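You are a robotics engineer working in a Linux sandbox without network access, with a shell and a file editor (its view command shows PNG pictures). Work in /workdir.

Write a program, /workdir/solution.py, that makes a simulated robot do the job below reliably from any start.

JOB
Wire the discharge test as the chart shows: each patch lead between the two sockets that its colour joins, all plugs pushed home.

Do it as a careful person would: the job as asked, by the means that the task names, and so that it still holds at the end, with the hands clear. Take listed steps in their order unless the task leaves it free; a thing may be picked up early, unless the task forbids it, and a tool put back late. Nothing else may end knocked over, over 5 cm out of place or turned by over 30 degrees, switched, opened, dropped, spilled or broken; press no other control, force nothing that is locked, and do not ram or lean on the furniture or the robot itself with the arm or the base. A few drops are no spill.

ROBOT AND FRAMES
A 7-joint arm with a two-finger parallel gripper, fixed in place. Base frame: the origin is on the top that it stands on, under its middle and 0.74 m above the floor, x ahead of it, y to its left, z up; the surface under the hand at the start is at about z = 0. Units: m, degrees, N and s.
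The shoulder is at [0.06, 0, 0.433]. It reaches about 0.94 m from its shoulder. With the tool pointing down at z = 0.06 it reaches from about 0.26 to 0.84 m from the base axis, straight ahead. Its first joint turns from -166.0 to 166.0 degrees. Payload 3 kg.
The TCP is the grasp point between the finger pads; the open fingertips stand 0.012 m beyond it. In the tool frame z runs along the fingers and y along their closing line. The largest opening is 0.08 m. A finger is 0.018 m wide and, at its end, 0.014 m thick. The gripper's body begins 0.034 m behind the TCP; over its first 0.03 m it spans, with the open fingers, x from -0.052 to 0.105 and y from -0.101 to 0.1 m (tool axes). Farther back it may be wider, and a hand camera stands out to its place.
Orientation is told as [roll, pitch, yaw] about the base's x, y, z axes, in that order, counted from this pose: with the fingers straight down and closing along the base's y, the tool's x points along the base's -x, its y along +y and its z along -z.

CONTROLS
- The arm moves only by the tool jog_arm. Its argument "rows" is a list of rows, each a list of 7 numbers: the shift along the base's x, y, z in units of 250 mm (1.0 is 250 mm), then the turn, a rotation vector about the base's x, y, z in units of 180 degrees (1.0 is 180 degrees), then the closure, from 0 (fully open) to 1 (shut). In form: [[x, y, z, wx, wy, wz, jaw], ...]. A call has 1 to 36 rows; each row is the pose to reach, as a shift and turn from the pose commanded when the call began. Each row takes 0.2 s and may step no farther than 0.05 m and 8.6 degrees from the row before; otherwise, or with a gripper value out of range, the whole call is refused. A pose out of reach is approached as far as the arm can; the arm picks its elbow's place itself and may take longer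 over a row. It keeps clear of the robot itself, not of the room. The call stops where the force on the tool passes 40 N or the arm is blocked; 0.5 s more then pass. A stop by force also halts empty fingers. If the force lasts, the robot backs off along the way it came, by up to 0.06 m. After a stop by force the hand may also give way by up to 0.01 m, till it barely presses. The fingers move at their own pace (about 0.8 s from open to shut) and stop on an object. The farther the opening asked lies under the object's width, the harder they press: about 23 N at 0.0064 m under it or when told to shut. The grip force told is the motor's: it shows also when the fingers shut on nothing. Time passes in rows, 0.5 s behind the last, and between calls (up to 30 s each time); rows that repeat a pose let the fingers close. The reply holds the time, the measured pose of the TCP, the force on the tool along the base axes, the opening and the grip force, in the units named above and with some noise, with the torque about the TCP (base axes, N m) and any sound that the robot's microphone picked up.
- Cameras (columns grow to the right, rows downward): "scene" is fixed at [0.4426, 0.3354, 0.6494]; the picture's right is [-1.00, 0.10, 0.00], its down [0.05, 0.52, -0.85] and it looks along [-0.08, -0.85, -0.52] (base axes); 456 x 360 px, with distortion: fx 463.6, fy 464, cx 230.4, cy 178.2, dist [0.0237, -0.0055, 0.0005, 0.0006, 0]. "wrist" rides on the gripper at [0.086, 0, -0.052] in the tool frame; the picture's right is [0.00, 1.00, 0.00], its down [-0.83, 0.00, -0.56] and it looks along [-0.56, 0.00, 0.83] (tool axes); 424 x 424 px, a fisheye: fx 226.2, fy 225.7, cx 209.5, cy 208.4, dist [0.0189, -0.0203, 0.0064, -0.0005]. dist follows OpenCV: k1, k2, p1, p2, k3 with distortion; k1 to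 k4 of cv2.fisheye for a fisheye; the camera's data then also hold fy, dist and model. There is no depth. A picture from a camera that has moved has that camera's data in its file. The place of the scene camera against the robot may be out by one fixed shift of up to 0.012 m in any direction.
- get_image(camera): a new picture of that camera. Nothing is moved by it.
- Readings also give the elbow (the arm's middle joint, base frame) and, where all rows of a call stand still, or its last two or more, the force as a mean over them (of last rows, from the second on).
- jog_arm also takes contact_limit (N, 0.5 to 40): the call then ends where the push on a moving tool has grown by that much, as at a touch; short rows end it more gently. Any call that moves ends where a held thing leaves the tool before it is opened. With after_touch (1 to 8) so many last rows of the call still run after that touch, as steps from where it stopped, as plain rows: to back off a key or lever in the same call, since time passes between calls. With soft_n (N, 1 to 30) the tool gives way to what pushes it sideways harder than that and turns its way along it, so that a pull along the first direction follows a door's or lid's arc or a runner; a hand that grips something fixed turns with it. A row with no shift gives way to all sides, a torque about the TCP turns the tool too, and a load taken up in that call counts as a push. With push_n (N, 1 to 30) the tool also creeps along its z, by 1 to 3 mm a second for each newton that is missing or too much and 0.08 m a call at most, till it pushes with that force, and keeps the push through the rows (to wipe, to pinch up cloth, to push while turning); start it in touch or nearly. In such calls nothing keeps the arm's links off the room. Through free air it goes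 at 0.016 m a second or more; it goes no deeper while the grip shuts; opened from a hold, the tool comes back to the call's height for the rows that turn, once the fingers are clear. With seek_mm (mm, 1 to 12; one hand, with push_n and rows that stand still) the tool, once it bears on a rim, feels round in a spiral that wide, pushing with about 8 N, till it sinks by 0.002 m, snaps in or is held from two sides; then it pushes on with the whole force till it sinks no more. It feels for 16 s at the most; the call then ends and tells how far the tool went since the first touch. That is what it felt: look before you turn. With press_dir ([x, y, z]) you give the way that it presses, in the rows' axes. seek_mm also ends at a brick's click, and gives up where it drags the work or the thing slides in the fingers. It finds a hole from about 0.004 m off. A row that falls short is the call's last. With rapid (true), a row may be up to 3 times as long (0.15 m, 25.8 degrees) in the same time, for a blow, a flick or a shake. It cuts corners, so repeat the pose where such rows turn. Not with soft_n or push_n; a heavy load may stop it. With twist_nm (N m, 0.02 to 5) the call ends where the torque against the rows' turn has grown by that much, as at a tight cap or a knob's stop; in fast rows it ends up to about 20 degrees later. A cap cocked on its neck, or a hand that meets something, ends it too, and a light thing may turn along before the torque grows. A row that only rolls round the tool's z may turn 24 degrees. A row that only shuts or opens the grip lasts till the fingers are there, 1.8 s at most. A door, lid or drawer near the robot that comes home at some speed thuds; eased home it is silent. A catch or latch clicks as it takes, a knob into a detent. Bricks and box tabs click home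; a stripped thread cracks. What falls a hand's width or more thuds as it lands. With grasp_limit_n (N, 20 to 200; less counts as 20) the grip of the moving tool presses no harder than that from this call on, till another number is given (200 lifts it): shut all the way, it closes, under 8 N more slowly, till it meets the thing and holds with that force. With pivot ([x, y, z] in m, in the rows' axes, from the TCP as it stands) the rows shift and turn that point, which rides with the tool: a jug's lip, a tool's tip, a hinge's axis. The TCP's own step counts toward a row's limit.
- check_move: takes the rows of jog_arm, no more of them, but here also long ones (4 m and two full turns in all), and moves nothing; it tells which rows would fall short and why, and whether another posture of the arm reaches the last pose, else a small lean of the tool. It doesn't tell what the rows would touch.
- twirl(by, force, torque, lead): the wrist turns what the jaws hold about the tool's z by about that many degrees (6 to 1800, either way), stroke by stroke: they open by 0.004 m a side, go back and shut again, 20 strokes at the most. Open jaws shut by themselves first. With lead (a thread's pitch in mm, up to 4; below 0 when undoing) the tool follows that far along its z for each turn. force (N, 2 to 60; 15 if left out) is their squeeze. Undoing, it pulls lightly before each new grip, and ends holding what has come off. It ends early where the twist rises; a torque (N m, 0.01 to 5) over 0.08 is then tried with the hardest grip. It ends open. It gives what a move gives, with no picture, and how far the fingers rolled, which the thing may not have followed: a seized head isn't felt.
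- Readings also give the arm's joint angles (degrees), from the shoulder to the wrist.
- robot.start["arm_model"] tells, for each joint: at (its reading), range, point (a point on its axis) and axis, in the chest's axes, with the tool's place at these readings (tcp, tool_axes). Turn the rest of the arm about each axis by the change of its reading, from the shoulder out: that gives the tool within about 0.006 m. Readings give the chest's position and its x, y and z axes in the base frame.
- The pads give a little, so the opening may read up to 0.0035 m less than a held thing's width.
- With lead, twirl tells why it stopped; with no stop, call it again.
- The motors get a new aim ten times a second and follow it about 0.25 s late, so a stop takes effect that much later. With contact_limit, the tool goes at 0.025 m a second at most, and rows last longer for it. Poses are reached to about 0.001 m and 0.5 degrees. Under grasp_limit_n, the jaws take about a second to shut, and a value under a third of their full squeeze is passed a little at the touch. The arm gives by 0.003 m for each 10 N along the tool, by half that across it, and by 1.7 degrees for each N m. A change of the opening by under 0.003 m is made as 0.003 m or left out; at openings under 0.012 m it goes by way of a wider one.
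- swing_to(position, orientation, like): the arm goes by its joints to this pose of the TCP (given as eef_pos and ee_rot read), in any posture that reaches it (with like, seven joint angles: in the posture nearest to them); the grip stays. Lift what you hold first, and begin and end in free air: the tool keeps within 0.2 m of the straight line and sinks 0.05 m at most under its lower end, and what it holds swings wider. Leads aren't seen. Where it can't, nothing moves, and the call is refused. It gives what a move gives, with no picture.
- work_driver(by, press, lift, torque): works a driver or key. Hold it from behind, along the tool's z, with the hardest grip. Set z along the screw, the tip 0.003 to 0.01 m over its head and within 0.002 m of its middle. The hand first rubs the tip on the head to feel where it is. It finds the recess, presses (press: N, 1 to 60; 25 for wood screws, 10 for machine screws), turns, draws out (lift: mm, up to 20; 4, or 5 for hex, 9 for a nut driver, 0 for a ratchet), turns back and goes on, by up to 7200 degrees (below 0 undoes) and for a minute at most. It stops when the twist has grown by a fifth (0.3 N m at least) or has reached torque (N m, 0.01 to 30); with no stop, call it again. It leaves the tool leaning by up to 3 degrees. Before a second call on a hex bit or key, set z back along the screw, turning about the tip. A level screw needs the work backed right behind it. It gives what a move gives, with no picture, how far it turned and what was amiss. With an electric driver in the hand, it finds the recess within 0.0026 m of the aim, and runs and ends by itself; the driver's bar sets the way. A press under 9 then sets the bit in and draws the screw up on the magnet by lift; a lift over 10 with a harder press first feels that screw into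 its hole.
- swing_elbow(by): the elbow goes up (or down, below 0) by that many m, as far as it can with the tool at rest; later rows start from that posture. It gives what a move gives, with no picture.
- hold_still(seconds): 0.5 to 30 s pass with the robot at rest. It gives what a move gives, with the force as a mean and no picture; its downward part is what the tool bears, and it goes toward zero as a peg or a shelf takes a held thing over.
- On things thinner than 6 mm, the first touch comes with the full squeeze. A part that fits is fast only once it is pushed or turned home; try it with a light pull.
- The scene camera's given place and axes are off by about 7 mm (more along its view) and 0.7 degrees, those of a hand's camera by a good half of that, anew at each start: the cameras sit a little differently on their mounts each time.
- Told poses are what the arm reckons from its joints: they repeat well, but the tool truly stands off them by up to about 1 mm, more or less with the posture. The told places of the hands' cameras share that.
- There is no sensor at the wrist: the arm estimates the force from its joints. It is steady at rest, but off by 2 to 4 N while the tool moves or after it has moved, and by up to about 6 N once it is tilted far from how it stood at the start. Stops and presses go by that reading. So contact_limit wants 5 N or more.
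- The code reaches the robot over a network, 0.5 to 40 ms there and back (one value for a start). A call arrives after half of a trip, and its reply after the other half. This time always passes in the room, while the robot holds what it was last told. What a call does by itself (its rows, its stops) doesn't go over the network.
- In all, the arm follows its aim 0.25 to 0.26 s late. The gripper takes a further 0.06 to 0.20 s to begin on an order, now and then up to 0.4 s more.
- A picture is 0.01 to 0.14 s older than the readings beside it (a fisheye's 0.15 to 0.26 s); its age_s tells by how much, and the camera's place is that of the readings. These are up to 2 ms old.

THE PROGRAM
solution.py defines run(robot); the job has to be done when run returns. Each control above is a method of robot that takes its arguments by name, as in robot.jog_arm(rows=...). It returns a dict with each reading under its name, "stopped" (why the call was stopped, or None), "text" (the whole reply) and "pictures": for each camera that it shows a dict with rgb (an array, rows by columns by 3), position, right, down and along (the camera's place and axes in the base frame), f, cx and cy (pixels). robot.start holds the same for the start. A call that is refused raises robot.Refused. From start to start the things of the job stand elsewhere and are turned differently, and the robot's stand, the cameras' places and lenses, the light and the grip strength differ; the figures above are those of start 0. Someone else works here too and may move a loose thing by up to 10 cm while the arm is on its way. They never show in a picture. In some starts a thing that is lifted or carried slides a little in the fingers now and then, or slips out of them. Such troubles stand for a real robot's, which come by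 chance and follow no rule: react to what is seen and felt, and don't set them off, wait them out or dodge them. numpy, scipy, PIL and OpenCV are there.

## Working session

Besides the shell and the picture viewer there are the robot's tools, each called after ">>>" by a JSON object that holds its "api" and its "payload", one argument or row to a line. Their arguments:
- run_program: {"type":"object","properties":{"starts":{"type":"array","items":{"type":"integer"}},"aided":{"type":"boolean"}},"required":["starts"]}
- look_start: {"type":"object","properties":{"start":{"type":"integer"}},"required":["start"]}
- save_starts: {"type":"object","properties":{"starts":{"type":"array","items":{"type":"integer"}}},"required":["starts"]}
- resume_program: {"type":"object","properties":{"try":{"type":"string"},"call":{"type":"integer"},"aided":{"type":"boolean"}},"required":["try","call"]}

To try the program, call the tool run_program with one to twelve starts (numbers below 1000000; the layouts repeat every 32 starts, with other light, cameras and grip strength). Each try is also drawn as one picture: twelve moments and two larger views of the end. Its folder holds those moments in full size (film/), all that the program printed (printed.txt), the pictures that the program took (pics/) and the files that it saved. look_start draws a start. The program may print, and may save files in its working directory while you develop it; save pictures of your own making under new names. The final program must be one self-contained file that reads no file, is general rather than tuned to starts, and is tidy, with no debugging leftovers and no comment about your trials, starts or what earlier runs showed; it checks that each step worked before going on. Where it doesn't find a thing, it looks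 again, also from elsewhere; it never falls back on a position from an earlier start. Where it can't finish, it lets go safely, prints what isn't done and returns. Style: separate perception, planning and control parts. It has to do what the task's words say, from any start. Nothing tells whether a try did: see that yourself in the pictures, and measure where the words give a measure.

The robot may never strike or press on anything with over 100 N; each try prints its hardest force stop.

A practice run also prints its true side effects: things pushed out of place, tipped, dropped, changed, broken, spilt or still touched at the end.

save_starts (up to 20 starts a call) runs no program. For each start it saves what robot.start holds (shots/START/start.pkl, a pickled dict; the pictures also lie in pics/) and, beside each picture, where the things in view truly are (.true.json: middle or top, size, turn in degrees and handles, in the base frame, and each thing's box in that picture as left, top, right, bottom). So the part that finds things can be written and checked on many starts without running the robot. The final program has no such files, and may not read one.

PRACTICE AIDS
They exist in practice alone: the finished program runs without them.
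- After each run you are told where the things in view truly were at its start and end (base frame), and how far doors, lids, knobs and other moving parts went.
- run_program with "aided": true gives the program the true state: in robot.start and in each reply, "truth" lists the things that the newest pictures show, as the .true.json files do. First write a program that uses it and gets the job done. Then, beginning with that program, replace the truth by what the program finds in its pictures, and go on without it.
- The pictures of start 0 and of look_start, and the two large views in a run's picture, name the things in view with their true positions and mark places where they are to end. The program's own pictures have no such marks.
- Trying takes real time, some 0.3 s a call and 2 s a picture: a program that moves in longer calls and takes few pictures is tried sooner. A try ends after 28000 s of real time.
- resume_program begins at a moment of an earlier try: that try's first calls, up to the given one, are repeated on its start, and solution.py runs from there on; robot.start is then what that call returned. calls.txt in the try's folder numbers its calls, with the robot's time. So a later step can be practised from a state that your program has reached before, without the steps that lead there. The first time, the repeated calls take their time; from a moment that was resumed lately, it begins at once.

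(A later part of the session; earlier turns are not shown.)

```bash
cd /workdir && wc -l src/parts/*.py && cat src/parts/3a_plan.py
```

```text
  178 src/parts/1_geometry.py
  115 src/parts/2a_view.py
   76 src/parts/2b_sockets.py
  115 src/parts/2c_wrist.py
  228 src/parts/2d_plugs.py
  500 src/parts/3a_plan.py
  126 src/parts/4a_arm.py
  451 src/parts/4b_job.py
 1789 total

# ======================================================================================
# Planning
# ======================================================================================

GRIP_RISE = 0.0095          # of the TCP over a plug's axis: the fingertips pass over cords
LEAST_GRIP_RISE = 0.0065    # keeps the gripper's body over the boxes
PINCH_HEIGHT = 0.0125       # of the TCP when it pinches a cord on the table
LAST_JOINT_MIDDLE = -10.0   # of the turns that the wrist and a swing of the elbow allow
LINE_UP = np.array([-0.135, 0.0, 0.015])    # of the TCP from a socket: a held plug then shows against the table
LOOP_DEPTH = 0.16           # how far a short lead stands out from its sockets
BAY_DEPTH = 0.205
LEANS = [(7, 0), (0, -8), (7, -8), (12, 0), (0, -14), (12, -8), (7, -14), (16, 0), (16, -8), (12, -14), (20, 0), (19, -7)]
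SHORT_CORD, LONG_CORD = 0.3, 0.8
RESCUE_COST = 2.5           # costs are counted in moves of a plug
HAND_OUTLINE = np.vstack([grid([-0.016, 0.016], np.linspace(-0.102, 0.102, 13)),
                          grid([0.035, 0.052], [-0.015, 0.015]),
                          grid([-0.107, -0.085, -0.06], [-0.038, 0.0, 0.038])]) @ [1, 1j]
PARKING_SPOTS = grid([-0.08, -0.105, -0.13, -0.16, -0.19, -0.215, -0.24, -0.265], np.arange(-8, 9) * BOX_PITCH / 4,
                     [PLUG_WIDTH / 2])


@dataclass(frozen=True)
class Grasp:
    pose: Pose
    opening: float
    cost: float


@dataclass(frozen=True)
class Step:
    """Take a plug and put it into a socket; else, or failing that, let go of it at a pose.

    A plug that can't be taken is moved by its cord, which is pinched or runs through the fingers."""

    plug: Plug
    grasp: Grasp
    cost: float
    socket: int = None
    release: Pose = None
    by_cord: bool = False
    combs: bool = False
    aside: bool = False


@dataclass
class Experience:
    """What the steps so far have shown: grasps that failed, leads that wouldn't go aside or were combed."""

    failed: list = field(default_factory=list)
    stuck: Counter = field(default_factory=Counter)
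    combed: Counter = field(default_factory=Counter)
    going_aside: str = None
    last_step: Step = None

    def note_step(self, step):
        self.last_step = step
        self.going_aside = step.plug.colour if step.aside else None
        self.combed[step.plug.colour] += step.combs

    def note_failure(self):
        self.failed = self.failed[-9:] + [self.last_step.grasp.pose]
        self.last_step = None

    def note_plugs(self, loose):
        """Checks that a plug which was laid aside has stayed there."""
        step, self.last_step = self.last_step, None
        if step is not None and step.aside:
            places = np.array([plug.centre for plug in loose if plug.colour == step.plug.colour])
            if distance_to(step.release.position, places) > 0.03:
                self.stuck[step.plug.colour] += 1


# ---- Where the hand can go -------------------------------------------------------------


def azimuth(positions, frame):
    """The heading of the line from the shoulder to each place, in the bench frame."""
    return bearing(frame.to_base(positions) - SHOULDER) - frame.heading


def within_reach(positions, yaws, frame, up=UP):
    """Whether the arm reaches these poses, with the hand standing along up."""
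    out = positions - frame.from_base(SHOULDER)
    radius = np.linalg.norm(out[..., :2], axis=-1)
    last_joint = wrapped(bearing(out) - yaws, LAST_JOINT_MIDDLE)
    swing = np.radians(bearing(out) - np.maximum(last_joint - 105.0, 0.0))
    side = np.stack([np.cos(swing), np.sin(swing), np.zeros_like(swing)], -1)
    side = side - np.multiply.outer(side @ up, up)
    wrist = out + WRIST_HEIGHT * up - WRIST_OFFSET * side / np.linalg.norm(side, axis=-1, keepdims=True)
    can_turn = (last_joint > -180.0) & (last_joint < 110.0 + 45.0 * ramp(radius, 0.26, 0.36))
    return (np.linalg.norm(wrist, axis=-1) < WRIST_RANGE[1]) & (radius > 0.235) & can_turn


def off_the_shoulder(pose, frame):
    """The pose, moved away from the robot if the elbow would have to fold too far for it."""
    wrist = pose.position - WRIST_HEIGHT * pose.axes[:, 2] - frame.from_base(SHOULDER)
    least = WRIST_OFFSET + np.sqrt(max(WRIST_RANGE[0] ** 2 - wrist[2] ** 2, 0.0))
    return pose.shifted(max(least - np.linalg.norm(wrist[:2]), 0.0) * direction(bearing(wrist)))


def hand_outline(positions, yaws, lean):
    """Points round the underside of the gripper's body at these poses."""
    flat = HAND_OUTLINE * np.exp(1j * np.radians(np.broadcast_to(yaws, positions.shape[:-1])))[..., None]
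    return positions[..., None, :] + np.stack([flat.real, flat.imag, np.full(flat.shape, HAND_HEIGHT)], -1) @ lean.T


def hand_fits(positions, yaws, frame, lean=np.eye(3)):
    """Whether the hand can stand low over the table at these poses."""
    outline = hand_outline(positions, yaws, lean)
    overhang = 0.03 * max(lean[0, 2], 0.0)
    clear = ((distance_to_box(outline[..., :2], ROW_OF_BOXES[:, :2]) > 0.0035 + overhang)
             & (distance_to_box(frame.to_base(outline)[..., :2], ROBOT_PLATE[:, :2]) > 0.012)
             & (outline[..., 0] < ROW_OF_BOXES[1, 0]) & (outline[..., 2] > 0.015))
    return clear.all(-1) & within_reach(positions, yaws, frame, lean @ UP)


def least_height(yaws, half_spans, lean):
    """How low the TCP may go before a fingertip touches the table."""
    slope = (lean[2, :2] @ [1, 1j]) * np.exp(-1j * np.radians(yaws))
    return FINGER_OVERHANG * lean[2, 2] + np.abs(slope.real) * FINGER_WIDTH / 2 + np.abs(slope.imag) * half_spans


def line_up_pose(socket, frame):
    """The pose nearest to a socket's lane at which a held plug can be looked at."""
    places = socket + LINE_UP + np.outer(sorted(np.arange(-20, 21) * 0.01, key=abs), LEFT)
    return Pose(places[hand_fits(places, 0.0, frame).argmax()])


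def finger_room(positions, yaws, half_spans, obstacles):
    """For each pose, how far the nearest obstacle point lies from what the fingers sweep."""
    nearby = obstacles[np.linalg.norm(obstacles[:, :2] - positions[:, :2].mean(0), axis=1) < 0.3]
    local = (nearby[:, :2] @ [1, 1j] - (positions[:, :2] @ [1, 1j])[:, None]) * np.exp(-1j * np.radians(yaws))[:, None]
    return np.hypot(np.maximum(np.abs(local.real) - FINGER_WIDTH / 2, 0.0),
                    np.maximum(np.abs(local.imag) - np.reshape(half_spans, (-1, 1)), 0.0)).min(1, initial=1.0)


def distance_to(points, obstacles):
    """The level distance from each point to the nearest obstacle point."""
    return cKDTree(obstacles[:, :2]).query(points[..., :2])[0] if len(obstacles) else np.ones(points.shape[:-1])


def footprint(plugs):
    """Points round the bodies of these plugs and along their pins and sleeves."""
    shape = np.vstack([grid(np.linspace(-0.5, 0.5, 9) * PLUG_LENGTH, [-PLUG_WIDTH / 2, PLUG_WIDTH / 2], [0.0]),
                       grid([-0.025, -0.02, 0.021, 0.026, 0.031, 0.036], [-0.002, 0.002], [0.0])])
    return np.array([plug.centre + shape @ plug.axes.T for plug in plugs]).reshape(-1, 3)


def hanging_points(lanes):
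    """Points under a lead where it stands over the table, given the y of its seated plugs."""
    points = grid(np.arange(-0.1, 0.0, 0.005), lanes, [SOCKET_HEIGHT])
    if len(lanes) < 2 or np.ptp(lanes) > SHORT_CORD / 2:
        return points
    loop = grid(np.arange(-LOOP_DEPTH, 0.0, 0.005), np.linspace(*lanes, 7), [SOCKET_HEIGHT])
    return loop[loop[:, 0] >= 20.0 * (loop[:, 1] - np.mean(lanes)) ** 2 - LOOP_DEPTH]


def resting_height(plug):
    """The height of a plug's middle: flat on the table, unless it is clearly seen to be higher."""
    return plug.centre[2] if plug.centre[2] > 0.009 else PLUG_WIDTH / 2


def cost_of_twist(twist):
    return 0.5 * (twist / 20.0) ** 2


class Planner:
    """Chooses the next step from how the leads lie.

    A lead is plugged in once no other plug lies in its bay, the strip of table that its cord
    will cover. The short leads are springy, so they are walked there, one plug at a time.
    Where the leads block each other's bays, one is first walked out of the way."""

    def __init__(self, bench, wiring, seated, loose, table, experience):
        self.bench, self.frame, self.wiring = bench, bench.frame, wiring
        self.seated, self.loose, self.table, self.experience = seated, loose, table, experience
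        self.hanging = np.vstack([hanging_points(bench.sockets[sorted(seated & set(pair)), 1]) for pair in wiring.values()])
        self.keep_off = self.hanging

    def next_step(self):
        """The best step, or None. Only if there is no other may the fingers brush a seated lead's cord."""
        for depth in (LOOP_DEPTH, PLUG_LENGTH + SLEEVE_LENGTH):
            self.keep_off = self.hanging[self.hanging[:, 0] >= -depth]
            for choice in self.choices():
                steps = [step for step in choice if step]
                if steps:
                    return min(steps, key=lambda step: step.cost)
        return None

    def choices(self):
        """Groups of steps, the most urgent first.

        A short lead goes aside before the long one is lifted: it would curl round a cord that
        lay on it. The long lead's cord is dragged last, as it sweeps the table."""
        short = [colour for colour in COLOURS if self.plugs(colour) and self.is_short(colour)]
        yield [self.plug_in(colour) for colour in short if len(self.free_sockets(colour)) == 1]
        in_the_way = sorted(filter(self.is_in_the_way, short), key=self.reluctance)
        all_blocked = all(self.is_blocked(colour, self.free_sockets(colour), short) for colour in short)
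        if in_the_way and (all_blocked or in_the_way[0] == self.experience.going_aside):
            yield [step for step in [self.walk(in_the_way[0], aside=True)] if step and not step.by_cord]
        for_long = [self.plug_in(colour) for colour in COLOURS if self.plugs(colour) and not self.is_short(colour)]
        yield [step for step in for_long if step and not step.by_cord]
        yield [self.plug_in(colour) for colour in short]
        for colour in in_the_way:
            yield [self.walk(colour, aside=True)]
        yield for_long
        yield [self.plug_in(colour, regardless=True) for colour in COLOURS if self.plugs(colour)]

    # ---- The state of the job

    def plugs(self, colour):
        return [plug for plug in self.loose if plug.colour == colour]

    def others(self, colour):
        return [plug for plug in self.loose if plug.colour != colour]

    def partners(self, plug):
        """The loose plug at the other end of a plug's lead, if there is one."""
        return [other for other in self.plugs(plug.colour) if other is not plug]

    def free_sockets(self, colour):
        """The lead's empty sockets, from right to left."""
        return sorted(set(self.wiring[colour]) - self.seated, key=lambda socket: self.bench.sockets[socket, 1])

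    def is_short(self, colour):
        return bool(np.ptp(self.bench.sockets[self.wiring[colour], 1]) < SHORT_CORD / 2)

    def reluctance(self, colour):
        """Ranks a lead for going aside: best is one that lies on top and has far to go anyway."""
        plugs = self.plugs(colour)
        way_to_go = abs(np.mean([plug.centre[1] for plug in plugs]) - self.bench.sockets[self.wiring[colour], 1].mean())
        return self.experience.stuck[colour], colour != self.experience.going_aside, not self.table.joins(plugs), -way_to_go

    def crosses_bays(self, first, second, sockets, depth, half_width=0.045):
        """Whether the line between two places passes through the bays of these sockets."""
        points = np.linspace(first, second, 7)
        in_lane = np.abs(points[..., 1, None] - self.bench.sockets[sockets, 1]) < half_width
        return ((points[..., 0] > -depth) & in_lane.any(-1)).any(0)

    def lies_in_bays(self, colour, sockets, depth=BAY_DEPTH):
        places = [plug.centre for plug in self.plugs(colour)]
        if self.is_short(colour):
            return bool(places) and self.crosses_bays(places[0], places[-1], sockets, depth)
        return any(self.crosses_bays(place, place, sockets, LOOP_DEPTH, 0.034) for place in places)

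    def foreign_sockets(self, colour):
        return [socket for other in COLOURS if other != colour for socket in self.free_sockets(other)]

    def is_blocked(self, colour, sockets, by=COLOURS):
        depth = BAY_DEPTH if len(sockets) == 2 else LOOP_DEPTH
        return any(self.lies_in_bays(other, sockets, depth) for other in by if other != colour)

    def is_in_the_way(self, colour):
        return len(self.plugs(colour)) == 2 and self.lies_in_bays(colour, self.foreign_sockets(colour))

    def is_covered(self, plug):
        """Whether another coloured cord lies across a plug."""
        spine = plug.along(np.linspace(-0.014, 0.014, 15))
        return any(self.table.value(self.table.colours[colour], spine).max() > 0.6
                   for colour in COLOURS if colour not in (plug.colour, "black"))

    def foreign_cords(self, colour):
        return self.table.cord_points([other for other in COLOURS if other != colour])

    # ---- Grasps

    def cost_of_failures(self, positions, yaws):
        return sum(1.0 * (np.linalg.norm(positions - pose.position, axis=1) < 0.005) * (np.abs(wrapped(yaws - pose.yaw)) < 7.0)
                   + 0.7 * (np.linalg.norm(positions - pose.position, axis=1) < 0.02) for pose in self.experience.failed)

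    def grasp(self, plug, backwards=False, roll=0.0, pitch=0.0):
        """The best grasp of a plug's body, or None. Closing fingers turn a plug into line."""
        along, twist, play = grid([-0.002, -0.008, -0.011, 0.004], np.arange(-30.0, 31.0, 10.0), [0.012, 0.006]).T
        yaws = plug.heading + twist + 180.0 * backwards
        openings = PLUG_WIDTH / np.cos(np.radians(twist)) + FINGER_WIDTH * np.tan(np.radians(np.abs(twist))) + play
        spans = openings / 2 + FINGER_THICKNESS
        lean, usual_height = turned([roll, pitch, 0.0]), max(PLUG_WIDTH / 2 + GRIP_RISE, resting_height(plug) + LEAST_GRIP_RISE)
        heights = np.maximum(usual_height, least_height(yaws, spans, lean) + 0.0005)
        positions = (plug.along(along) + FINGER_OVERHANG * lean @ UP) * [1, 1, 0] + np.outer(heights, UP)
        neighbours = [other for other in self.loose if np.linalg.norm(other.centre - plug.centre) > 0.008]
        room = np.minimum(finger_room(positions, yaws, spans, footprint(neighbours)),
                          finger_room(positions, yaws, spans + 0.016, self.keep_off))
        costs = (cost_of_twist(twist) + 50.0 * np.abs(along + 0.002) + 0.15 * (play < 0.01) + 0.7 * ramp(room, 0.005, 0.001)
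                 + 0.2 * (finger_room(positions, yaws, spans, self.foreign_cords(plug.colour)) == 0.0)
                 + 200.0 * (heights - usual_height) + 1.2 * self.is_covered(plug) + self.cost_of_failures(positions, yaws))
        outline = hand_outline(positions, yaws, lean)
        on_seated = ((outline[..., 2] < SOCKET_HEIGHT + 0.01) & (distance_to(outline, self.keep_off) < 0.015)).any(1)
        costs[(room < 0.001) | on_seated | ~hand_fits(positions, yaws, self.frame, lean)] = np.inf
        best = costs.argmin()
        unwinds = backwards or wrapped(yaws[best], 100.0) < 200.0
        if costs[best] > RESCUE_COST or plug.score == 0.0 or not unwinds:
            return None
        return Grasp(Pose(positions[best], yaws[best], roll, pitch), openings[best], costs[best])

    def square_grasp(self, plug):
        """The grasp that follows a tilted plug with the hand's lean as far as there is room, or None."""
        tilt = np.clip(plug.rise, -28.0, 14.0) if abs(plug.rise) > 8.0 else 0.0
        leans = np.outer([0.7, 0.35, 0.0], -tilt * direction(plug.heading + 90.0))
        return next(filter(None, (self.grasp(plug, roll=roll, pitch=pitch) for roll, pitch, _ in leans)), None)

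    def cost_to_take(self, positions, headings):
        """What it will likely cost to take plugs that lie there, allowing for some doubt."""
        twists = np.arange(-36.0, 37.0, 12.0)
        yaws = np.asarray(headings)[..., None] + twists
        fits = hand_fits(np.broadcast_to(positions[..., None, :] + GRIP_RISE * UP, (*yaws.shape, 3)), yaws, self.frame)
        fits &= wrapped(yaws, 100.0) < 200.0
        return np.mean([np.where(fits & (np.abs(twists - doubt) < 30.0), cost_of_twist(twists - doubt), RESCUE_COST).min(-1)
                        for doubt in (-12.0, 0.0, 12.0)], axis=0)

    def cost_to_park(self, spots, colour):
        """What it costs to lay a plug down at these spots, with its pin toward the boxes."""
        plugs, cords = footprint(self.others(colour)), self.foreign_cords(colour)
        gap = distance_to(spots[:, None] + grid([-0.012, 0.0, 0.025], [0.0], [0.0]), plugs).min(1)
        trail = distance_to(spots[:, None] + grid(np.arange(-0.14, -0.03, 0.01), [0.0], [0.0]), plugs).min(1)
        on_cord = distance_to(spots[:, None] + grid([-0.012, 0.0, 0.012], [0.0], [0.0]), cords).min(1)
        costs = 0.6 * ramp(gap, 0.05, 0.03) + 0.5 * (trail < 0.02) + 0.25 * ramp(on_cord, 0.025, 0.01)
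        under_leads = finger_room(spots, np.zeros(len(spots)), 0.03, self.hanging) < 0.025
        fits = hand_fits(spots + GRIP_RISE * UP, 0.0, self.frame) & hand_fits(spots - 0.008 * AHEAD, 0.0, self.frame)
        return np.where(fits & (gap > 0.03) & ~under_leads, costs + 0.15 * ramp(spots[:, 0], -0.2, -0.27), np.inf)

    def spot_near(self, plug, yaw):
        """A free spot near a plug at which the hand can lay it down with this yaw, or None."""
        reach = 0.125 if self.is_short(plug.colour) else 0.25
        shifts = np.linalg.norm(PARKING_SPOTS - plug.centre, axis=1)
        costs = self.cost_to_park(PARKING_SPOTS, plug.colour) + 2.5 * np.maximum(shifts, 0.08 - shifts) / reach
        costs[~hand_fits(PARKING_SPOTS + GRIP_RISE * UP, yaw, self.frame)] = np.inf
        costs[distance_to(PARKING_SPOTS, footprint(self.partners(plug))) < 0.035] = np.inf
        return PARKING_SPOTS[costs.argmin()] if costs.min() < 2.5 else None

    # ---- Steps

    def take(self, plug, cost, socket=None, spot=None):
        """The step that takes a plug to a socket or a spot, or one that makes it fit to be taken."""
        grasp = self.square_grasp(plug)
        if grasp is None:
            step = self.turn_round(plug) or self.fetch(plug) or self.comb(plug) or self.tug(plug)
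            return step and replace(step, cost=cost + RESCUE_COST + step.cost)
        spot = self.spot_near(plug, 0.0) if spot is None else spot
        release = grasp.pose if spot is None else Pose(spot + GRIP_RISE * UP - 0.002 * AHEAD)
        return Step(plug, grasp, cost + grasp.cost, socket, release)

    def plug_in(self, colour, regardless=False):
        """The next step toward plugging a lead in; None while its bay is blocked."""
        plugs, sockets = sorted(self.plugs(colour), key=lambda plug: plug.centre[1]), self.free_sockets(colour)
        if len(plugs) < len(sockets):
            sockets = [min(sockets, key=lambda socket: abs(self.bench.sockets[socket, 1] - plugs[0].centre[1]))]
        if self.is_short(colour) and len(self.free_sockets(colour)) == 2:
            is_free = regardless or not self.is_blocked(colour, sockets)
            return self.walk(colour) if len(plugs) == 2 and is_free else None
        steps = [self.take(plug, 1.0, socket) for plug, socket in zip(plugs, sockets)
                 if regardless or not self.is_blocked(colour, [socket])]
        return min((step for step in steps if step), key=lambda step: step.cost, default=None)

    def walk(self, colour, aside=False):
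        """The first of the cheapest moves, by its two plugs in turn, that plug a short lead in.

        With aside, they only bring it out of the other leads' bays."""
        plugs, sockets = self.plugs(colour), self.free_sockets(colour)
        forward = direction(bearing(0.5 * AHEAD + sum(direction(plug.heading) for plug in plugs)))
        plugs.sort(key=lambda plug: plug.centre @ np.cross(UP, forward))
        seats = [seated_plug(colour, self.bench.sockets[socket]).centre for socket in sockets]
        places = np.vstack([[plug.centre for plug in plugs], seats, PARKING_SPOTS])
        swings = np.arange(-96.0, 97.0, 8.0)
        taking = self.cost_to_take(places[:, None], np.broadcast_to(swings, (len(places), len(swings))))
        taking[2:4] = np.inf
        parking = np.concatenate([np.full(4, np.inf), self.cost_to_park(PARKING_SPOTS, colour)])

        # Tables by [side, place of the plug just moved, place of the other one].
        ahead, left = np.moveaxis((places[:, None] - places)[..., :2], 2, 0)
        moving, then_taking, ending = np.full((3, 2, len(places), len(places)), np.inf)
        way_left = 6.0 * np.linalg.norm(places - np.mean(seats, axis=0), axis=1)
        springy = self.table.cord_points([other for other in COLOURS if other != colour and self.is_short(other)])
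        in_sweep = 0.6 * ramp(distance_to(places, springy), 0.045, 0.02)
        for side, outward in enumerate((-1.0, 1.0)):
            apart, span = outward * left, np.hypot(ahead, left)
            arrival = parking.copy()
            arrival[2 + side] = np.inf if aside else 0.0
            strain = 0.5 * ramp(span, 0.13, 0.19) ** 2 + 0.3 * ramp(ahead, -0.06, -0.1) + 0.3 * ramp(apart, 0.055, 0.04)
            moving[side] = np.where((apart > 0.04) & (ahead > -0.1) & (span < 0.19), 1.0 + arrival[:, None] + strain, np.inf)
            swing = -outward * (300.0 * (apart - 0.064) + 420.0 * np.maximum(ahead, 0.0))
            then_taking[side] = taking[np.arange(len(places)), np.abs(swing[..., None] - swings).argmin(-1)]
            if aside:
                in_the_way = self.crosses_bays(places[:, None], places[None], self.foreign_sockets(colour), BAY_DEPTH + 0.02)
                settled = way_left + in_sweep
                ending[side] = np.where(in_the_way, np.inf, settled[:, None] + settled + then_taking[side])
            else:
                ending[side, 2 + side, 3 - side] = 0.0
        to_go = ending
        for _ in range(10):
            to_go = np.minimum(ending, then_taking + (moving + to_go).min(1)[::-1, :, None])

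        steps = []
        for side, plug in enumerate(plugs):
            shifts, other_grasp = np.linalg.norm(places - plug.centre, axis=1), self.grasp(plugs[1 - side])
            trouble = (other_grasp.cost if other_grasp else RESCUE_COST) * ramp(shifts, 0.15, 0.05)
            into_loop = 3.0 * ramp((plugs[1 - side].centre - places) @ forward, 0.09, 0.13)
            totals = (moving + to_go)[side, :, 1 - side] + trouble + into_loop - aside * way_left[:2].sum()
            totals[shifts < 0.025] = np.inf
            place = totals.argmin()
            if np.isfinite(totals[place]):
                goal = {"socket": sockets[side]} if place == 2 + side else {"spot": places[place]}
                steps.append(self.take(plug, totals[place], **goal))
        return min((replace(step, aside=aside) for step in steps if step), key=lambda step: step.cost, default=None)

    def turn_round(self, plug):
        """The step that takes a plug which points the wrong way, and lays it down straight."""
        grasp = self.grasp(plug, backwards=True) if abs(wrapped(plug.heading - 30.0)) > 80.0 else None
        spot = self.spot_near(plug, 180.0)
        return None if grasp is None or spot is None else Step(plug, grasp, 0.0, release=Pose(spot + GRIP_RISE * UP, 180.0))

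    def fetch(self, plug):
        """The step that takes a plug with the hand leant, and lays it down where that isn't needed."""
        grasps = [self.grasp(plug, roll=roll, pitch=pitch) for roll, pitch in LEANS]
        grasp = min(filter(None, grasps), key=lambda g: g.cost + np.hypot(g.pose.roll, g.pose.pitch) / 20.0, default=None)
        spot = self.spot_near(plug, 0.0)
        return None if grasp is None or spot is None else Step(plug, grasp, 0.0, release=Pose(spot + GRIP_RISE * UP))

    def comb(self, plug):
        """The step that runs a half seated short lead through the fingers, which draws its plug into the open."""
        seated = sorted(self.seated & set(self.wiring[plug.colour]))
        if not seated or not self.is_short(plug.colour) or self.experience.combed[plug.colour] >= 2:
            return None
        start = self.bench.sockets[seated[0]] * LEFT + [-0.061, 0.0, FINGER_OVERHANG + 0.002]
        ends = start + grid([-0.18, -0.16, -0.14], [0.0, -0.04, 0.04, 0.08], [0.0])
        fits = hand_fits(np.linspace(start, ends, 8), 0.0, self.frame).all(0)
        if not fits.any():
            return None
        return Step(plug, Grasp(Pose(start), 0.022, 0.0), 0.0, release=Pose(ends[fits.argmax()]), by_cord=True, combs=True)

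    def pinch(self, plug):
        """The best pinch of a plug's cord and the cord's course from there to the plug, or None."""
        cord = self.table.trace_cord(plug.colour, plug.centre)
        usable = (cord.lengths > 0.035) & (cord.lengths < (0.2 if self.is_short(plug.colour) else 0.5))
        for partner in self.partners(plug) * self.is_short(plug.colour):
            from_plug, from_partner = (self.table.trace_cord(end.colour, end.tail).lengths for end in (plug, partner))
            usable &= from_plug < from_partner
        if not usable.any():
            return None
        index, twist = grid(np.flatnonzero(usable), [0, -20, 20, 180, 160, 200]).T
        positions = np.column_stack([cord.points[index], np.full(len(index), PINCH_HEIGHT)])
        yaws = cord.headings[index] + twist
        opening, span = 0.016, 0.008 + FINGER_THICKNESS
        costs = (8.0 * cord.lengths[index] + cost_of_twist(wrapped(2 * twist) / 2) + 0.3 * np.abs(wrapped(yaws - 45.0)) / 180.0
                 + 4.0 * ~cord.is_plain[index] + self.cost_of_failures(positions, yaws))
        obstacles = np.vstack([footprint(self.loose)[:, :2], self.foreign_cords(plug.colour)])
        room = np.minimum(finger_room(positions, yaws, span, obstacles),
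                          finger_room(positions, yaws, span + 0.016, self.keep_off))
        costs[(room < 0.003) | (positions[:, 0] < -0.315) | ~hand_fits(positions, yaws, self.frame)] = np.inf
        best = costs.argmin()
        if not np.isfinite(costs[best]):
            return None
        return Grasp(Pose(positions[best], yaws[best]), opening, costs[best]), cord.course(index[best])

    def tug(self, plug):
        """The step that drags a plug by its cord to where it can be taken."""
        found = self.pinch(plug)
        if found is None:
            return None
        grasp, course = found
        length, heading = grid([0.03, 0.05, 0.08, 0.11, 0.15, 0.2, 0.25], np.arange(0.0, 360.0, 15.0)).T
        pulls = length[:, None] * np.column_stack([np.cos(np.radians(heading)), np.sin(np.radians(heading))])
        ends = grasp.pose.position + pulls @ np.eye(2, 3)

        # Each link of the cord follows the one before it.
        chain = np.tile(course, (len(pulls), 1, 1))
        links = np.linalg.norm(np.diff(course, axis=0), axis=1)
        obstacles = footprint([other for other in self.loose if other is not plug])
        swept = np.zeros(len(pulls))
        for _ in range(25):
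            chain[:, 0] += pulls / 25
            for link, size in enumerate(links):
                offset = chain[:, link + 1] - chain[:, link]
                chain[:, link + 1] = chain[:, link] + offset * np.minimum(size / np.linalg.norm(offset, axis=1), 1.0)[:, None]
            swept += (distance_to(chain, obstacles).min(1) < 0.01) / 25
        places = np.column_stack([chain[:, -1], np.full(len(pulls), PLUG_WIDTH / 2)])
        headings = bearing(chain[:, -1] - chain[:, -2])

        good_spots = PARKING_SPOTS[self.cost_to_take(PARKING_SPOTS, np.zeros(len(PARKING_SPOTS))) == 0.0]
        short_of = places + 0.3 * (plug.centre - places)
        costs = (self.cost_to_take(places, headings) + 0.5 * self.cost_to_take(short_of, headings)
                 + 15.0 * distance_to(places, good_spots) + 3.0 * length + 3.0 * np.maximum(-pulls[:, 0], 0.0) + swept + 0.3 * np.abs(headings) / 90.0
                 + 2.0 * ramp(distance_to(places, np.vstack([obstacles, self.hanging])), 0.045, 0.025)
                 + 5.0 * ramp(np.linalg.norm(places - plug.centre, axis=1), 0.025, 0.0))
        for partner in self.partners(plug) * self.is_short(plug.colour):
            own_side = np.sign(plug.tail[1] - partner.tail[1])
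            costs += 2.0 * ramp(own_side * (places[:, 1] - partner.centre[1]), 0.04, 0.0)
        yaws = np.full(len(pulls), grasp.pose.yaw)
        on_the_way = np.linspace(grasp.pose.position, ends, 8)[1:]
        allowed = hand_fits(on_the_way, yaws, self.frame).all(0) & (ends[:, 0] > -0.3)
        allowed &= finger_room(ends, yaws, 0.008 + FINGER_THICKNESS, np.vstack([obstacles, self.hanging])) > 0.005
        for socket in self.seated & set(self.wiring[plug.colour]):
            slack = (SHORT_CORD if self.is_short(plug.colour) else LONG_CORD) + 0.025 - links.sum()
            allowed &= np.linalg.norm(ends - (self.bench.sockets[socket] - 0.04 * AHEAD), axis=1) < 0.85 * slack
        if not allowed.any():
            return None
        best = np.where(allowed, costs, np.inf).argmin()
        release = replace(grasp.pose, position=ends[best]).at_height(np.clip(0.35 * links.sum(), 0.03, 0.06))
        return Step(plug, grasp, 0.1 * costs[best], release=release, by_cord=True)
```

```bash
cd /workdir && cat src/parts/4b_job.py
```

```text
def at(x, y, z, **turns):
    return Pose(np.array([x, y, z]), **turns)


TRAVEL_HEIGHT = 0.1     # of the empty hand's TCP between steps
CARRY_HEIGHT = 0.078    # a held plug then passes over the seated ones
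SHEDDING_HEIGHT = 0.06  # the jaws can open fully here, and so lose what has caught in them
CARRY_LANE = -0.09      # the x along which plugs are carried past the boxes
MOUTH_DISTANCE = 0.05   # of the TCP from a socket, when the held plug's pin is well clear of it
PUSH_OPENING = 0.008    # lets a plug's cord pass, but not its body
HOME_GAP = 0.0015
SNAG_FORCE = 14.0
MOST_STEPS = 90
MOST_SETBACKS = 15      # in a row
MOST_PUSHES = 3


def looking_down(x, y, z):
    """A pose from which the camera looks almost straight down; near the robot, it leans away from it."""
    return at(x, y, z, pitch=20.0, roll=-15.0 if y < -0.1 else 0.0)


REST_POSE = at(-0.12, 0.0, 0.3)
ROW_VIEWS = [at(-0.07, 0.0, 0.2), at(-0.1, 0.06, 0.24), at(-0.1, -0.06, 0.26, pitch=10.0)]
SOCKET_VIEWS = [at(-0.1, -0.14, 0.12), at(-0.04, -0.14, 0.1, yaw=50.0), at(-0.05, 0.0, 0.1, yaw=-25.0),
                at(-0.07, 0.0, 0.085, pitch=-15.0), at(-0.06, 0.14, 0.085), at(-0.03, 0.14, 0.1, yaw=50.0),
                *[looking_down(-0.07, y, 0.17) for y in (0.16, 0.0, -0.16)]]
CHART_VIEWS = [at(x, y, z, pitch=pitch) for y in (0.0, 0.05, -0.05) for x, z, pitch in ((0.02, 0.24, -25.0), (0.0, 0.22, -35.0))]
TABLE_VIEWS = [looking_down(-0.085, y, 0.17) for y in (-0.17, 0.0, 0.16)]
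MORE_TABLE_VIEWS = [looking_down(x, y, 0.15) for x, y in ((0.03, 0.18), (-0.15, 0.15), (-0.15, 0.0), (-0.15, -0.15),
                                                          (0.03, -0.17), (0.03, 0.0))]
SEAT_VIEWS = [looking_down(0.03, y, 0.13) for y in (-0.17, -0.065, 0.06, 0.17)]


class Eyes:
    """Takes the hand camera to where it sees what the job needs to know."""

    def __init__(self, arm):
        self.arm = arm
        self.bench = None

    def shot_from(self, pose):
        self.arm.unwind(REST_POSE)
        upright_first = [replace(pose, pitch=0.0)] if abs(self.arm.pose.pitch) < 5.0 else []
        if not self.arm.push(*upright_first, pose, step=0.04, rest=2):
            self.arm.jog([self.arm.pose] * 2)
        return self.arm.shoot()

    def view_here(self):
        return View(self.arm.shoot(), self.bench)

    def views_from(self, poses):
        """Views from these poses, taken with open jaws and from the nearer end on."""
        self.arm.rise(TRAVEL_HEIGHT)
        self.arm.opening = FULL_OPENING
        ends = [np.linalg.norm(pose.position - self.arm.pose.position) for pose in (poses[0], poses[-1])]
        return [View(self.shot_from(pose), self.bench) for pose in poses[::1 if ends[0] < ends[1] else -1]]

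    def find_boxes(self):
        """Sets the arm's frame roughly: from the start's pictures, else with the hand elsewhere."""
        frame, start = find_row(self.arm.reply["pictures"]["scene"]), self.arm.pose
        for yaw in (0.0, 70.0, -70.0, 140.0):
            if frame is None:
                self.arm.push(replace(start.shifted(0.12 * UP), yaw=start.yaw + yaw), rest=2)
                frame = find_row(self.arm.shoot("scene").picture) or find_row(self.arm.shoot().picture)
        if frame is None:
            raise Setback("the boxes weren't found")
        self.arm.frame = frame

    def measure_sockets(self):
        """Sets the bench, and the arm's frame exactly."""
        for attempt, pose in enumerate(ROW_VIEWS):
            self.arm.move(REST_POSE)
            frame = find_row_near(self.shot_from(pose).picture, self.arm.frame)
            if frame is not None:
                self.arm.frame = frame
                shift = attempt * np.array([-0.01, 0.015, 0.01])
                self.bench = measure_bench([self.shot_from(view.shifted(shift)) for view in SOCKET_VIEWS], frame)
            if self.bench is not None:
                self.arm.frame = self.bench.frame
                return
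        raise Setback("the sockets couldn't be measured")

    def read_wiring(self):
        """What the chart shows, as two views of it agree."""
        readings = []
        for pose in CHART_VIEWS:
            wiring = read_chart(View(self.shot_from(pose), self.bench))
            if wiring is not None and wiring in readings:
                return wiring
            readings.append(wiring)
        raise Setback("the chart couldn't be read")

    def survey(self, wiring, seated, closely):
        """The loose plugs and the map of the table. A plug that doesn't show is guessed from its cord."""
        sitting = [seated_plug(colour, self.bench.sockets[socket]) for colour in COLOURS for socket in seated & set(wiring[colour])]
        wanted = {colour: len(set(wiring[colour]) - seated) for colour in COLOURS}
        views = []
        for poses in (TABLE_VIEWS, MORE_TABLE_VIEWS):
            views += self.views_from(poses)
            table = TableMap(views, sitting)
            loose = {colour: table.loose_plugs(colour)[:count] for colour, count in wanted.items() if count}
            may_be_shadow = any(plug.score < 0.8 for plug in loose.get("black", []))
            if not closely and not may_be_shadow and all(len(plugs) == wanted[colour] for colour, plugs in loose.items()):
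                break
        for colour, plugs in loose.items():
            for _ in range(wanted[colour] - len(plugs)):
                known = [plug.centre for plug in plugs + sitting if plug.colour == colour]
                guess = table.cord_end(colour, known[0] if known else None)
                plugs += [guess] if guess else []
        return [plug for plugs in loose.values() for plug in plugs], table

    def seat_gaps(self, wiring):
        """For each socket that holds a plug of its colour, how far that is from home."""
        views = self.views_from(SEAT_VIEWS)
        gaps = {socket: seat_gap(views, colour, self.bench.sockets[socket]) for colour in COLOURS for socket in wiring[colour]}
        return {socket: gap for socket, gap in gaps.items() if gap is not None}


class Hand:
    """Takes, carries, lays down and plugs in; each move is checked by sight or by feel."""

    def __init__(self, arm, eyes):
        self.arm, self.eyes = arm, eyes
        self.taken_at = self.release = None
        self.in_doubt = False
        self.free_force = 0.0
        self.rolls = []

    def do(self, step):
        """Does a step. in_doubt then tells that a plug wasn't heard to snap in, or may have been pulled out."""
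        if step.combs:
            self.comb(step)
        elif step.by_cord:
            self.drag(step)
        elif step.socket is None:
            self.pick(step)
            self.lay_down(step.release)
        else:
            self.in_doubt = not (self.insert(self.pick(step), step.socket) or self.push_home(step.socket, 0.007))

    # ---- On the table

    def travel_to(self, pose, opening):
        self.arm.rise(TRAVEL_HEIGHT)
        self.arm.unwind(REST_POSE)
        self.arm.opening = opening
        self.arm.move(replace(self.arm.pose, pitch=0.0), pose.at_height(TRAVEL_HEIGHT), pose, step=0.04, rest=2)

    def hover(self, grasp):
        """Brings the ready fingers over a grasp, and gives the map of the table seen from there."""
        self.travel_to(grasp.pose.at_height(CARRY_HEIGHT), grasp.opening)
        return TableMap([self.eyes.view_here()])

    def lower_to(self, pose):
        """Goes down to a pose, the last part gently; gives how far above it the tool stopped."""
        self.arm.move(pose.shifted(0.024 * UP), step=0.025)
        self.arm.push(pose, step=0.004, contact_limit=9.0)
        return self.arm.measured.position[2] - pose.position[2]

    def reach_down_to(self, pose):
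        if self.lower_to(pose) > 0.0025:
            raise Setback("something was in the fingers' way")

    def check_grip(self, least=PLUG_WIDTH - 0.003, most=PLUG_WIDTH * np.sqrt(2.0)):
        if not least < self.arm.width < most:
            raise Setback(f"the jaws stand at {1000 * self.arm.width:.1f} mm")

    def let_go(self, play):
        self.arm.set_opening(min(self.arm.width + play, FULL_OPENING))
        self.release = None

    def pick(self, step):
        """Takes a plug up; gives it as it would lie with the hand upright at the origin."""
        table = self.hover(step.grasp)
        seen = replace(step.plug, centre=step.plug.centre * [1, 1, 0] + resting_height(step.plug) * UP)
        plug = fit_plug(seen, table.evidence[seen.colour], (0.004, 0.004, 0.0, 8.0, 0.0))
        shift, turn = plug.centre - seen.centre, plug.heading - seen.heading
        if plug.score < 0.5 or np.linalg.norm(shift) > 0.006 or abs(turn) > 12.0:
            raise Setback("the plug isn't where it was seen")
        pose = step.grasp.pose.shifted(shift)
        self.reach_down_to(pose)
        self.arm.set_opening(0.0)
        self.check_grip()
        self.taken_at, self.release = pose, step.release
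        hand = pose.axes @ FINGERS_DOWN
        offset, pin = (plug.centre - self.arm.measured.position) @ hand, plug.axes[:, 0] @ hand
        self.arm.move(pose.at_height(CARRY_HEIGHT), step=0.02, contact_limit=SNAG_FORCE)
        self.check_grip()
        return Plug(plug.colour, offset * [1, 0, 1], rise=np.degrees(np.arcsin(pin[2])))

    def carry_to(self, pose):
        """Brings a held plug over a pose, keeping it away from the boxes."""
        ends = self.arm.pose.at_height(CARRY_HEIGHT), pose.at_height(CARRY_HEIGHT)
        in_lane = [end.shifted(min(CARRY_LANE - end.position[0], 0.0) * AHEAD) for end in ends]
        self.arm.move(ends[0], *in_lane, ends[1], step=0.025, contact_limit=SNAG_FORCE)

    def lay_down(self, pose):
        self.carry_to(pose)
        self.lower_to(pose)
        self.let_go(0.02)
        self.arm.rise(SHEDDING_HEIGHT)
        self.arm.set_opening(FULL_OPENING)

    def feel_table(self, pose):
        """Touches the table lightly; gives the pose with the fingertips just over it."""
        self.reach_down_to(pose.shifted(0.003 * UP))
        self.arm.push(pose.shifted(-0.006 * UP), step=0.0005, contact_limit=6.0)
        if abs(self.arm.measured.position[2] - FINGER_OVERHANG) > 0.0025:
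            raise Setback("the fingers didn't meet the table")
        return pose.at_height(self.arm.measured.position[2] + 0.0008)

    def drag(self, step):
        pose = step.grasp.pose
        across = pose.position + np.outer(np.linspace(-0.005, 0.005, 11), direction(pose.yaw + 90.0))
        table = self.hover(step.grasp)
        if table.value(table.colours[step.plug.colour], across).max() < 0.4:
            raise Setback("the cord isn't where it was seen")
        self.arm.settle(self.feel_table(pose))
        self.arm.set_opening(0.0)
        self.check_grip(0.0015, 2 * CORD_WIDTH + 0.001)
        self.arm.push(pose.at_height(step.release.position[2]), step.release, step=0.005, contact_limit=12.0)
        self.let_go(0.025)

    def comb(self, step):
        self.travel_to(step.grasp.pose.at_height(CARRY_HEIGHT), step.grasp.opening)
        self.reach_down_to(step.grasp.pose)
        self.in_doubt = True
        self.arm.set_opening(PUSH_OPENING)
        self.arm.push(step.release, step=0.005, contact_limit=9.0)
        self.let_go(0.025)

    # ---- At the sockets

    def reaches(self, place, roll):
        """Whether the arm gets all the way to the socket at this place, with the hand rolled about the pin."""
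        lean = turned(roll * AHEAD) @ UP
        poses = [Pose(place + 0.006 * lean - distance * AHEAD, roll=roll) for distance in (MOUTH_DISTANCE + 0.008, 0.04, 0.02)]
        return (all(within_reach(pose.position, 0.0, self.arm.frame, lean) for pose in poses)
                and self.arm.can_reach([poses[0].at_height(0.2), *poses]))

    def choose_rolls(self):
        """Finds for each socket the least roll that brings it into reach and the hand clear of the robot."""
        self.arm.move(REST_POSE)
        for place in self.eyes.bench.sockets:
            rolls = np.sign(place[1]) * np.array([0.0, 5.0, 10.0, 14.0, 18.0])
            self.rolls.append(next((roll for roll in rolls if self.reaches(place, roll)), rolls[-1]))

    def at_socket(self, socket):
        return Pose(self.eyes.bench.sockets[socket], roll=self.rolls[socket])

    def change_lane(self, pose):
        """If a pose lies to one side, goes over the seated plugs to above it."""
        if abs(pose.position[1] - self.arm.pose.position[1]) > 0.008:
            self.arm.move(self.arm.pose.at_height(CARRY_HEIGHT), pose.at_height(CARRY_HEIGHT), step=0.025)

    def back_off(self):
        beyond = self.arm.pose.position[0] + MOUTH_DISTANCE
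        if beyond > 0.0 and self.arm.pose.position[2] < CARRY_HEIGHT - 0.01:
            self.arm.move(self.arm.pose.shifted(-beyond * AHEAD), step=0.01)

    def line_up(self, held, socket):
        """Looks how the plug lies in the fingers; gives the pose that puts its tip at the socket."""
        self.arm.move(line_up_pose(self.eyes.bench.sockets[socket], self.arm.frame), step=0.02, rest=2)
        self.check_grip()
        tcp, on_edge = self.arm.measured.position, self.arm.width > 1.12 * PLUG_WIDTH
        as_taken = replace(held, centre=tcp + held.centre, roll=45.0 * on_edge)
        as_seen = held_plug(self.eyes.view_here(), as_taken)
        plug = as_seen if as_seen.score > 0.6 else as_taken
        if not -33.0 < plug.rise < 11.0 or not 0.003 < tcp[2] - plug.centre[2] < 0.015:
            raise Setback("the plug lies badly in the fingers")
        tip = replace(plug, heading=0.0).along(PLUG_LENGTH / 2 + PIN_LENGTH) - tcp
        pose = replace(self.at_socket(socket), pitch=np.clip(plug.rise, -28.0, 7.0))
        return pose.shifted(-pose.axes @ FINGERS_DOWN @ tip)

    def get_set(self, pose):
        self.arm.settle(pose)
        self.free_force = self.arm.force[0]

    @property
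    def pushing_force(self):
        return self.free_force - self.arm.force[0]

    def is_inside(self, mouth):
        """Whether the pin has gone farther from its pose at the socket's mouth than a miss lets it."""
        return self.arm.measured.position[0] - mouth.position[0] > 0.0095

    def slides_in(self, pose):
        """Moves the pin on from the socket's mouth; tells whether it went in."""
        self.get_set(pose.shifted(-0.005 * AHEAD))
        start = self.arm.pose
        for way, most in ((0.01, 9.0), (0.014, 12.0), (0.02, 15.0)):
            if not self.arm.push(start.shifted(way * AHEAD), step=0.002, rest=2) or self.pushing_force > most:
                break
        return self.is_inside(pose)

    def feels_way_in(self, pose):
        """Lets the pin feel round for the hole; tells whether it sank in."""
        self.get_set(pose.shifted(-0.008 * AHEAD))
        ahead = self.arm.frame.axes[:, 0]
        self.arm.jog([self.arm.pose] * 2, push_n=10.0, seek_mm=6.0, press_dir=ahead.tolist())
        return np.dot(self.arm.reply.get("the tool went since the first touch", np.zeros(3)), ahead) > 0.005

    def press(self, farthest, most):
        """Pushes on in small steps till the plug is home, then eases off; tells whether it snapped in."""
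        start, snapped = self.arm.pose, "snap" in self.arm.reply["text"]
        for way in np.arange(0.002, farthest - start.position[0], 0.002):
            went = self.arm.push(start.shifted(way * AHEAD), step=0.003)
            snapped |= "snap" in self.arm.reply["text"]
            if not went or self.pushing_force > (16.0 if snapped else most):
                break
        self.arm.push(self.arm.pose.shifted((self.arm.measured.position[0] - self.arm.pose.position[0]) * AHEAD))
        return snapped

    def insert(self, held, socket):
        """Puts a held plug into a socket and lets go of it; tells whether it snapped in."""
        look_out = line_up_pose(self.eyes.bench.sockets[socket], self.arm.frame)
        self.carry_to(look_out)
        for attempt in (self.slides_in, self.feels_way_in, self.feels_way_in):
            pose = self.line_up(held, socket)
            self.change_lane(pose.shifted(-0.012 * AHEAD))
            self.arm.move(pose.shifted(-0.012 * AHEAD), step=0.02, rest=0)
            self.in_doubt = True
            if attempt(pose):
                self.check_grip()
                snapped = self.press(-0.011, 20.0)
                if self.is_inside(pose):
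                    self.let_go(0.01)
                    return snapped
            self.back_off()
            self.change_lane(look_out)
        raise Setback("the plug didn't go in")

    def behind(self, socket, gap):
        """The pose at which the fingers touch the back of a plug that is this far from home."""
        pose = self.at_socket(socket)
        return pose.shifted(-0.008 * pose.axes[:, 2] - (PLUG_LENGTH + FINGER_WIDTH / 2 + gap) * AHEAD)

    def push_home(self, socket, gap):
        """Pushes the plug between the open fingers home from behind; tells whether it snapped in."""
        self.get_set(self.behind(socket, gap + 0.008))
        self.arm.set_opening(PUSH_OPENING)
        snapped = self.press(self.behind(socket, -0.012).position[0], 32.0)
        self.arm.move(self.behind(socket, 0.008), step=0.005)
        self.let_go(0.012)
        self.arm.rise(TRAVEL_HEIGHT)
        return snapped

    def push_again(self, socket, gap):
        pose = self.behind(socket, gap + 0.008)
        self.travel_to(pose.at_height(CARRY_HEIGHT), 0.024)
        self.reach_down_to(pose)
        self.push_home(socket, gap)

    def get_clear(self):
        """After a setback: lays a held plug down (after a snag, where it was taken), lets go and rises."""
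        try:
            if self.release is not None and self.arm.width > 0.002:
                pose = self.taken_at if self.arm.cut_short else self.release
                self.back_off()
                self.lay_down(pose)
        except Setback as setback:
            print("Couldn't lay the plug down:", setback)
        if self.arm.opening <= PUSH_OPENING:
            self.let_go(0.012)
        self.arm.rise(TRAVEL_HEIGHT)


class Job:
    """Plans and does one step after the other, till all plugs are seen to be home."""

    def __init__(self, robot):
        self.arm = Arm(robot)
        self.eyes = Eyes(self.arm)
        self.hand = Hand(self.arm, self.eyes)
        self.wiring = None
        self.seated, self.not_home = set(), set()
        self.experience = Experience()
        self.pushes = Counter()
        self.setbacks_in_a_row = 0

    def prepare(self):
        self.eyes.find_boxes()
        self.eyes.measure_sockets()
        self.wiring = self.eyes.read_wiring()
        self.hand.choose_rolls()

    def check_seats(self):
        """Looks which plugs are in their sockets and pushes those again that aren't home; tells if none needed it."""
        gaps = self.eyes.seat_gaps(self.wiring)
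        self.seated = set(gaps)
        self.not_home = {socket for socket, gap in gaps.items() if gap > HOME_GAP}
        self.hand.in_doubt = False
        to_push = [socket for socket in self.not_home if self.pushes[socket] < MOST_PUSHES]
        for socket in to_push:
            self.pushes[socket] += 1
            self.hand.push_again(socket, gaps[socket])
        return not to_push

    def advance(self):
        loose, table = self.eyes.survey(self.wiring, self.seated, closely=self.setbacks_in_a_row > 1)
        self.experience.note_plugs(loose)
        step = Planner(self.eyes.bench, self.wiring, self.seated, loose, table, self.experience).next_step()
        if step is None:
            self.hand.in_doubt, self.experience = True, Experience()
            raise Setback("no step could be planned")
        self.experience.note_step(step)
        try:
            self.hand.do(step)
        except Setback:
            self.experience.note_failure()
            raise
        self.setbacks_in_a_row = 0
        if step.socket is not None:
            self.seated.add(step.socket)

    def wire(self):
        self.prepare()
        for _ in range(MOST_STEPS):
            try:
                if len(self.seated) < len(SOCKET_OFFSETS) and not self.hand.in_doubt:
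                    self.advance()
                elif self.check_seats() and len(self.seated) == len(SOCKET_OFFSETS):
                    return
            except Setback as setback:
                print("Setback:", setback)
                self.setbacks_in_a_row += 1
                if self.setbacks_in_a_row > MOST_SETBACKS:
                    raise
                self.hand.get_clear()

    def withdraw(self):
        self.hand.get_clear()
        if self.eyes.bench is not None:
            self.arm.push(self.arm.pose.at_height(REST_POSE.position[2]), REST_POSE)

    def report(self):
        done = self.seated - self.not_home
        undone = [colour for colour in COLOURS if self.wiring is None or not done.issuperset(self.wiring[colour])]
        print(f"Not done: the {', '.join(undone)} lead(s)." if undone else "All leads are wired as the chart shows.")


def run(robot):
    job = Job(robot)
    for stage in (job.wire, job.withdraw):
        try:
            stage()
        except (Setback, robot.Refused) as problem:
            print("Stopped:", problem)
    job.report()
```

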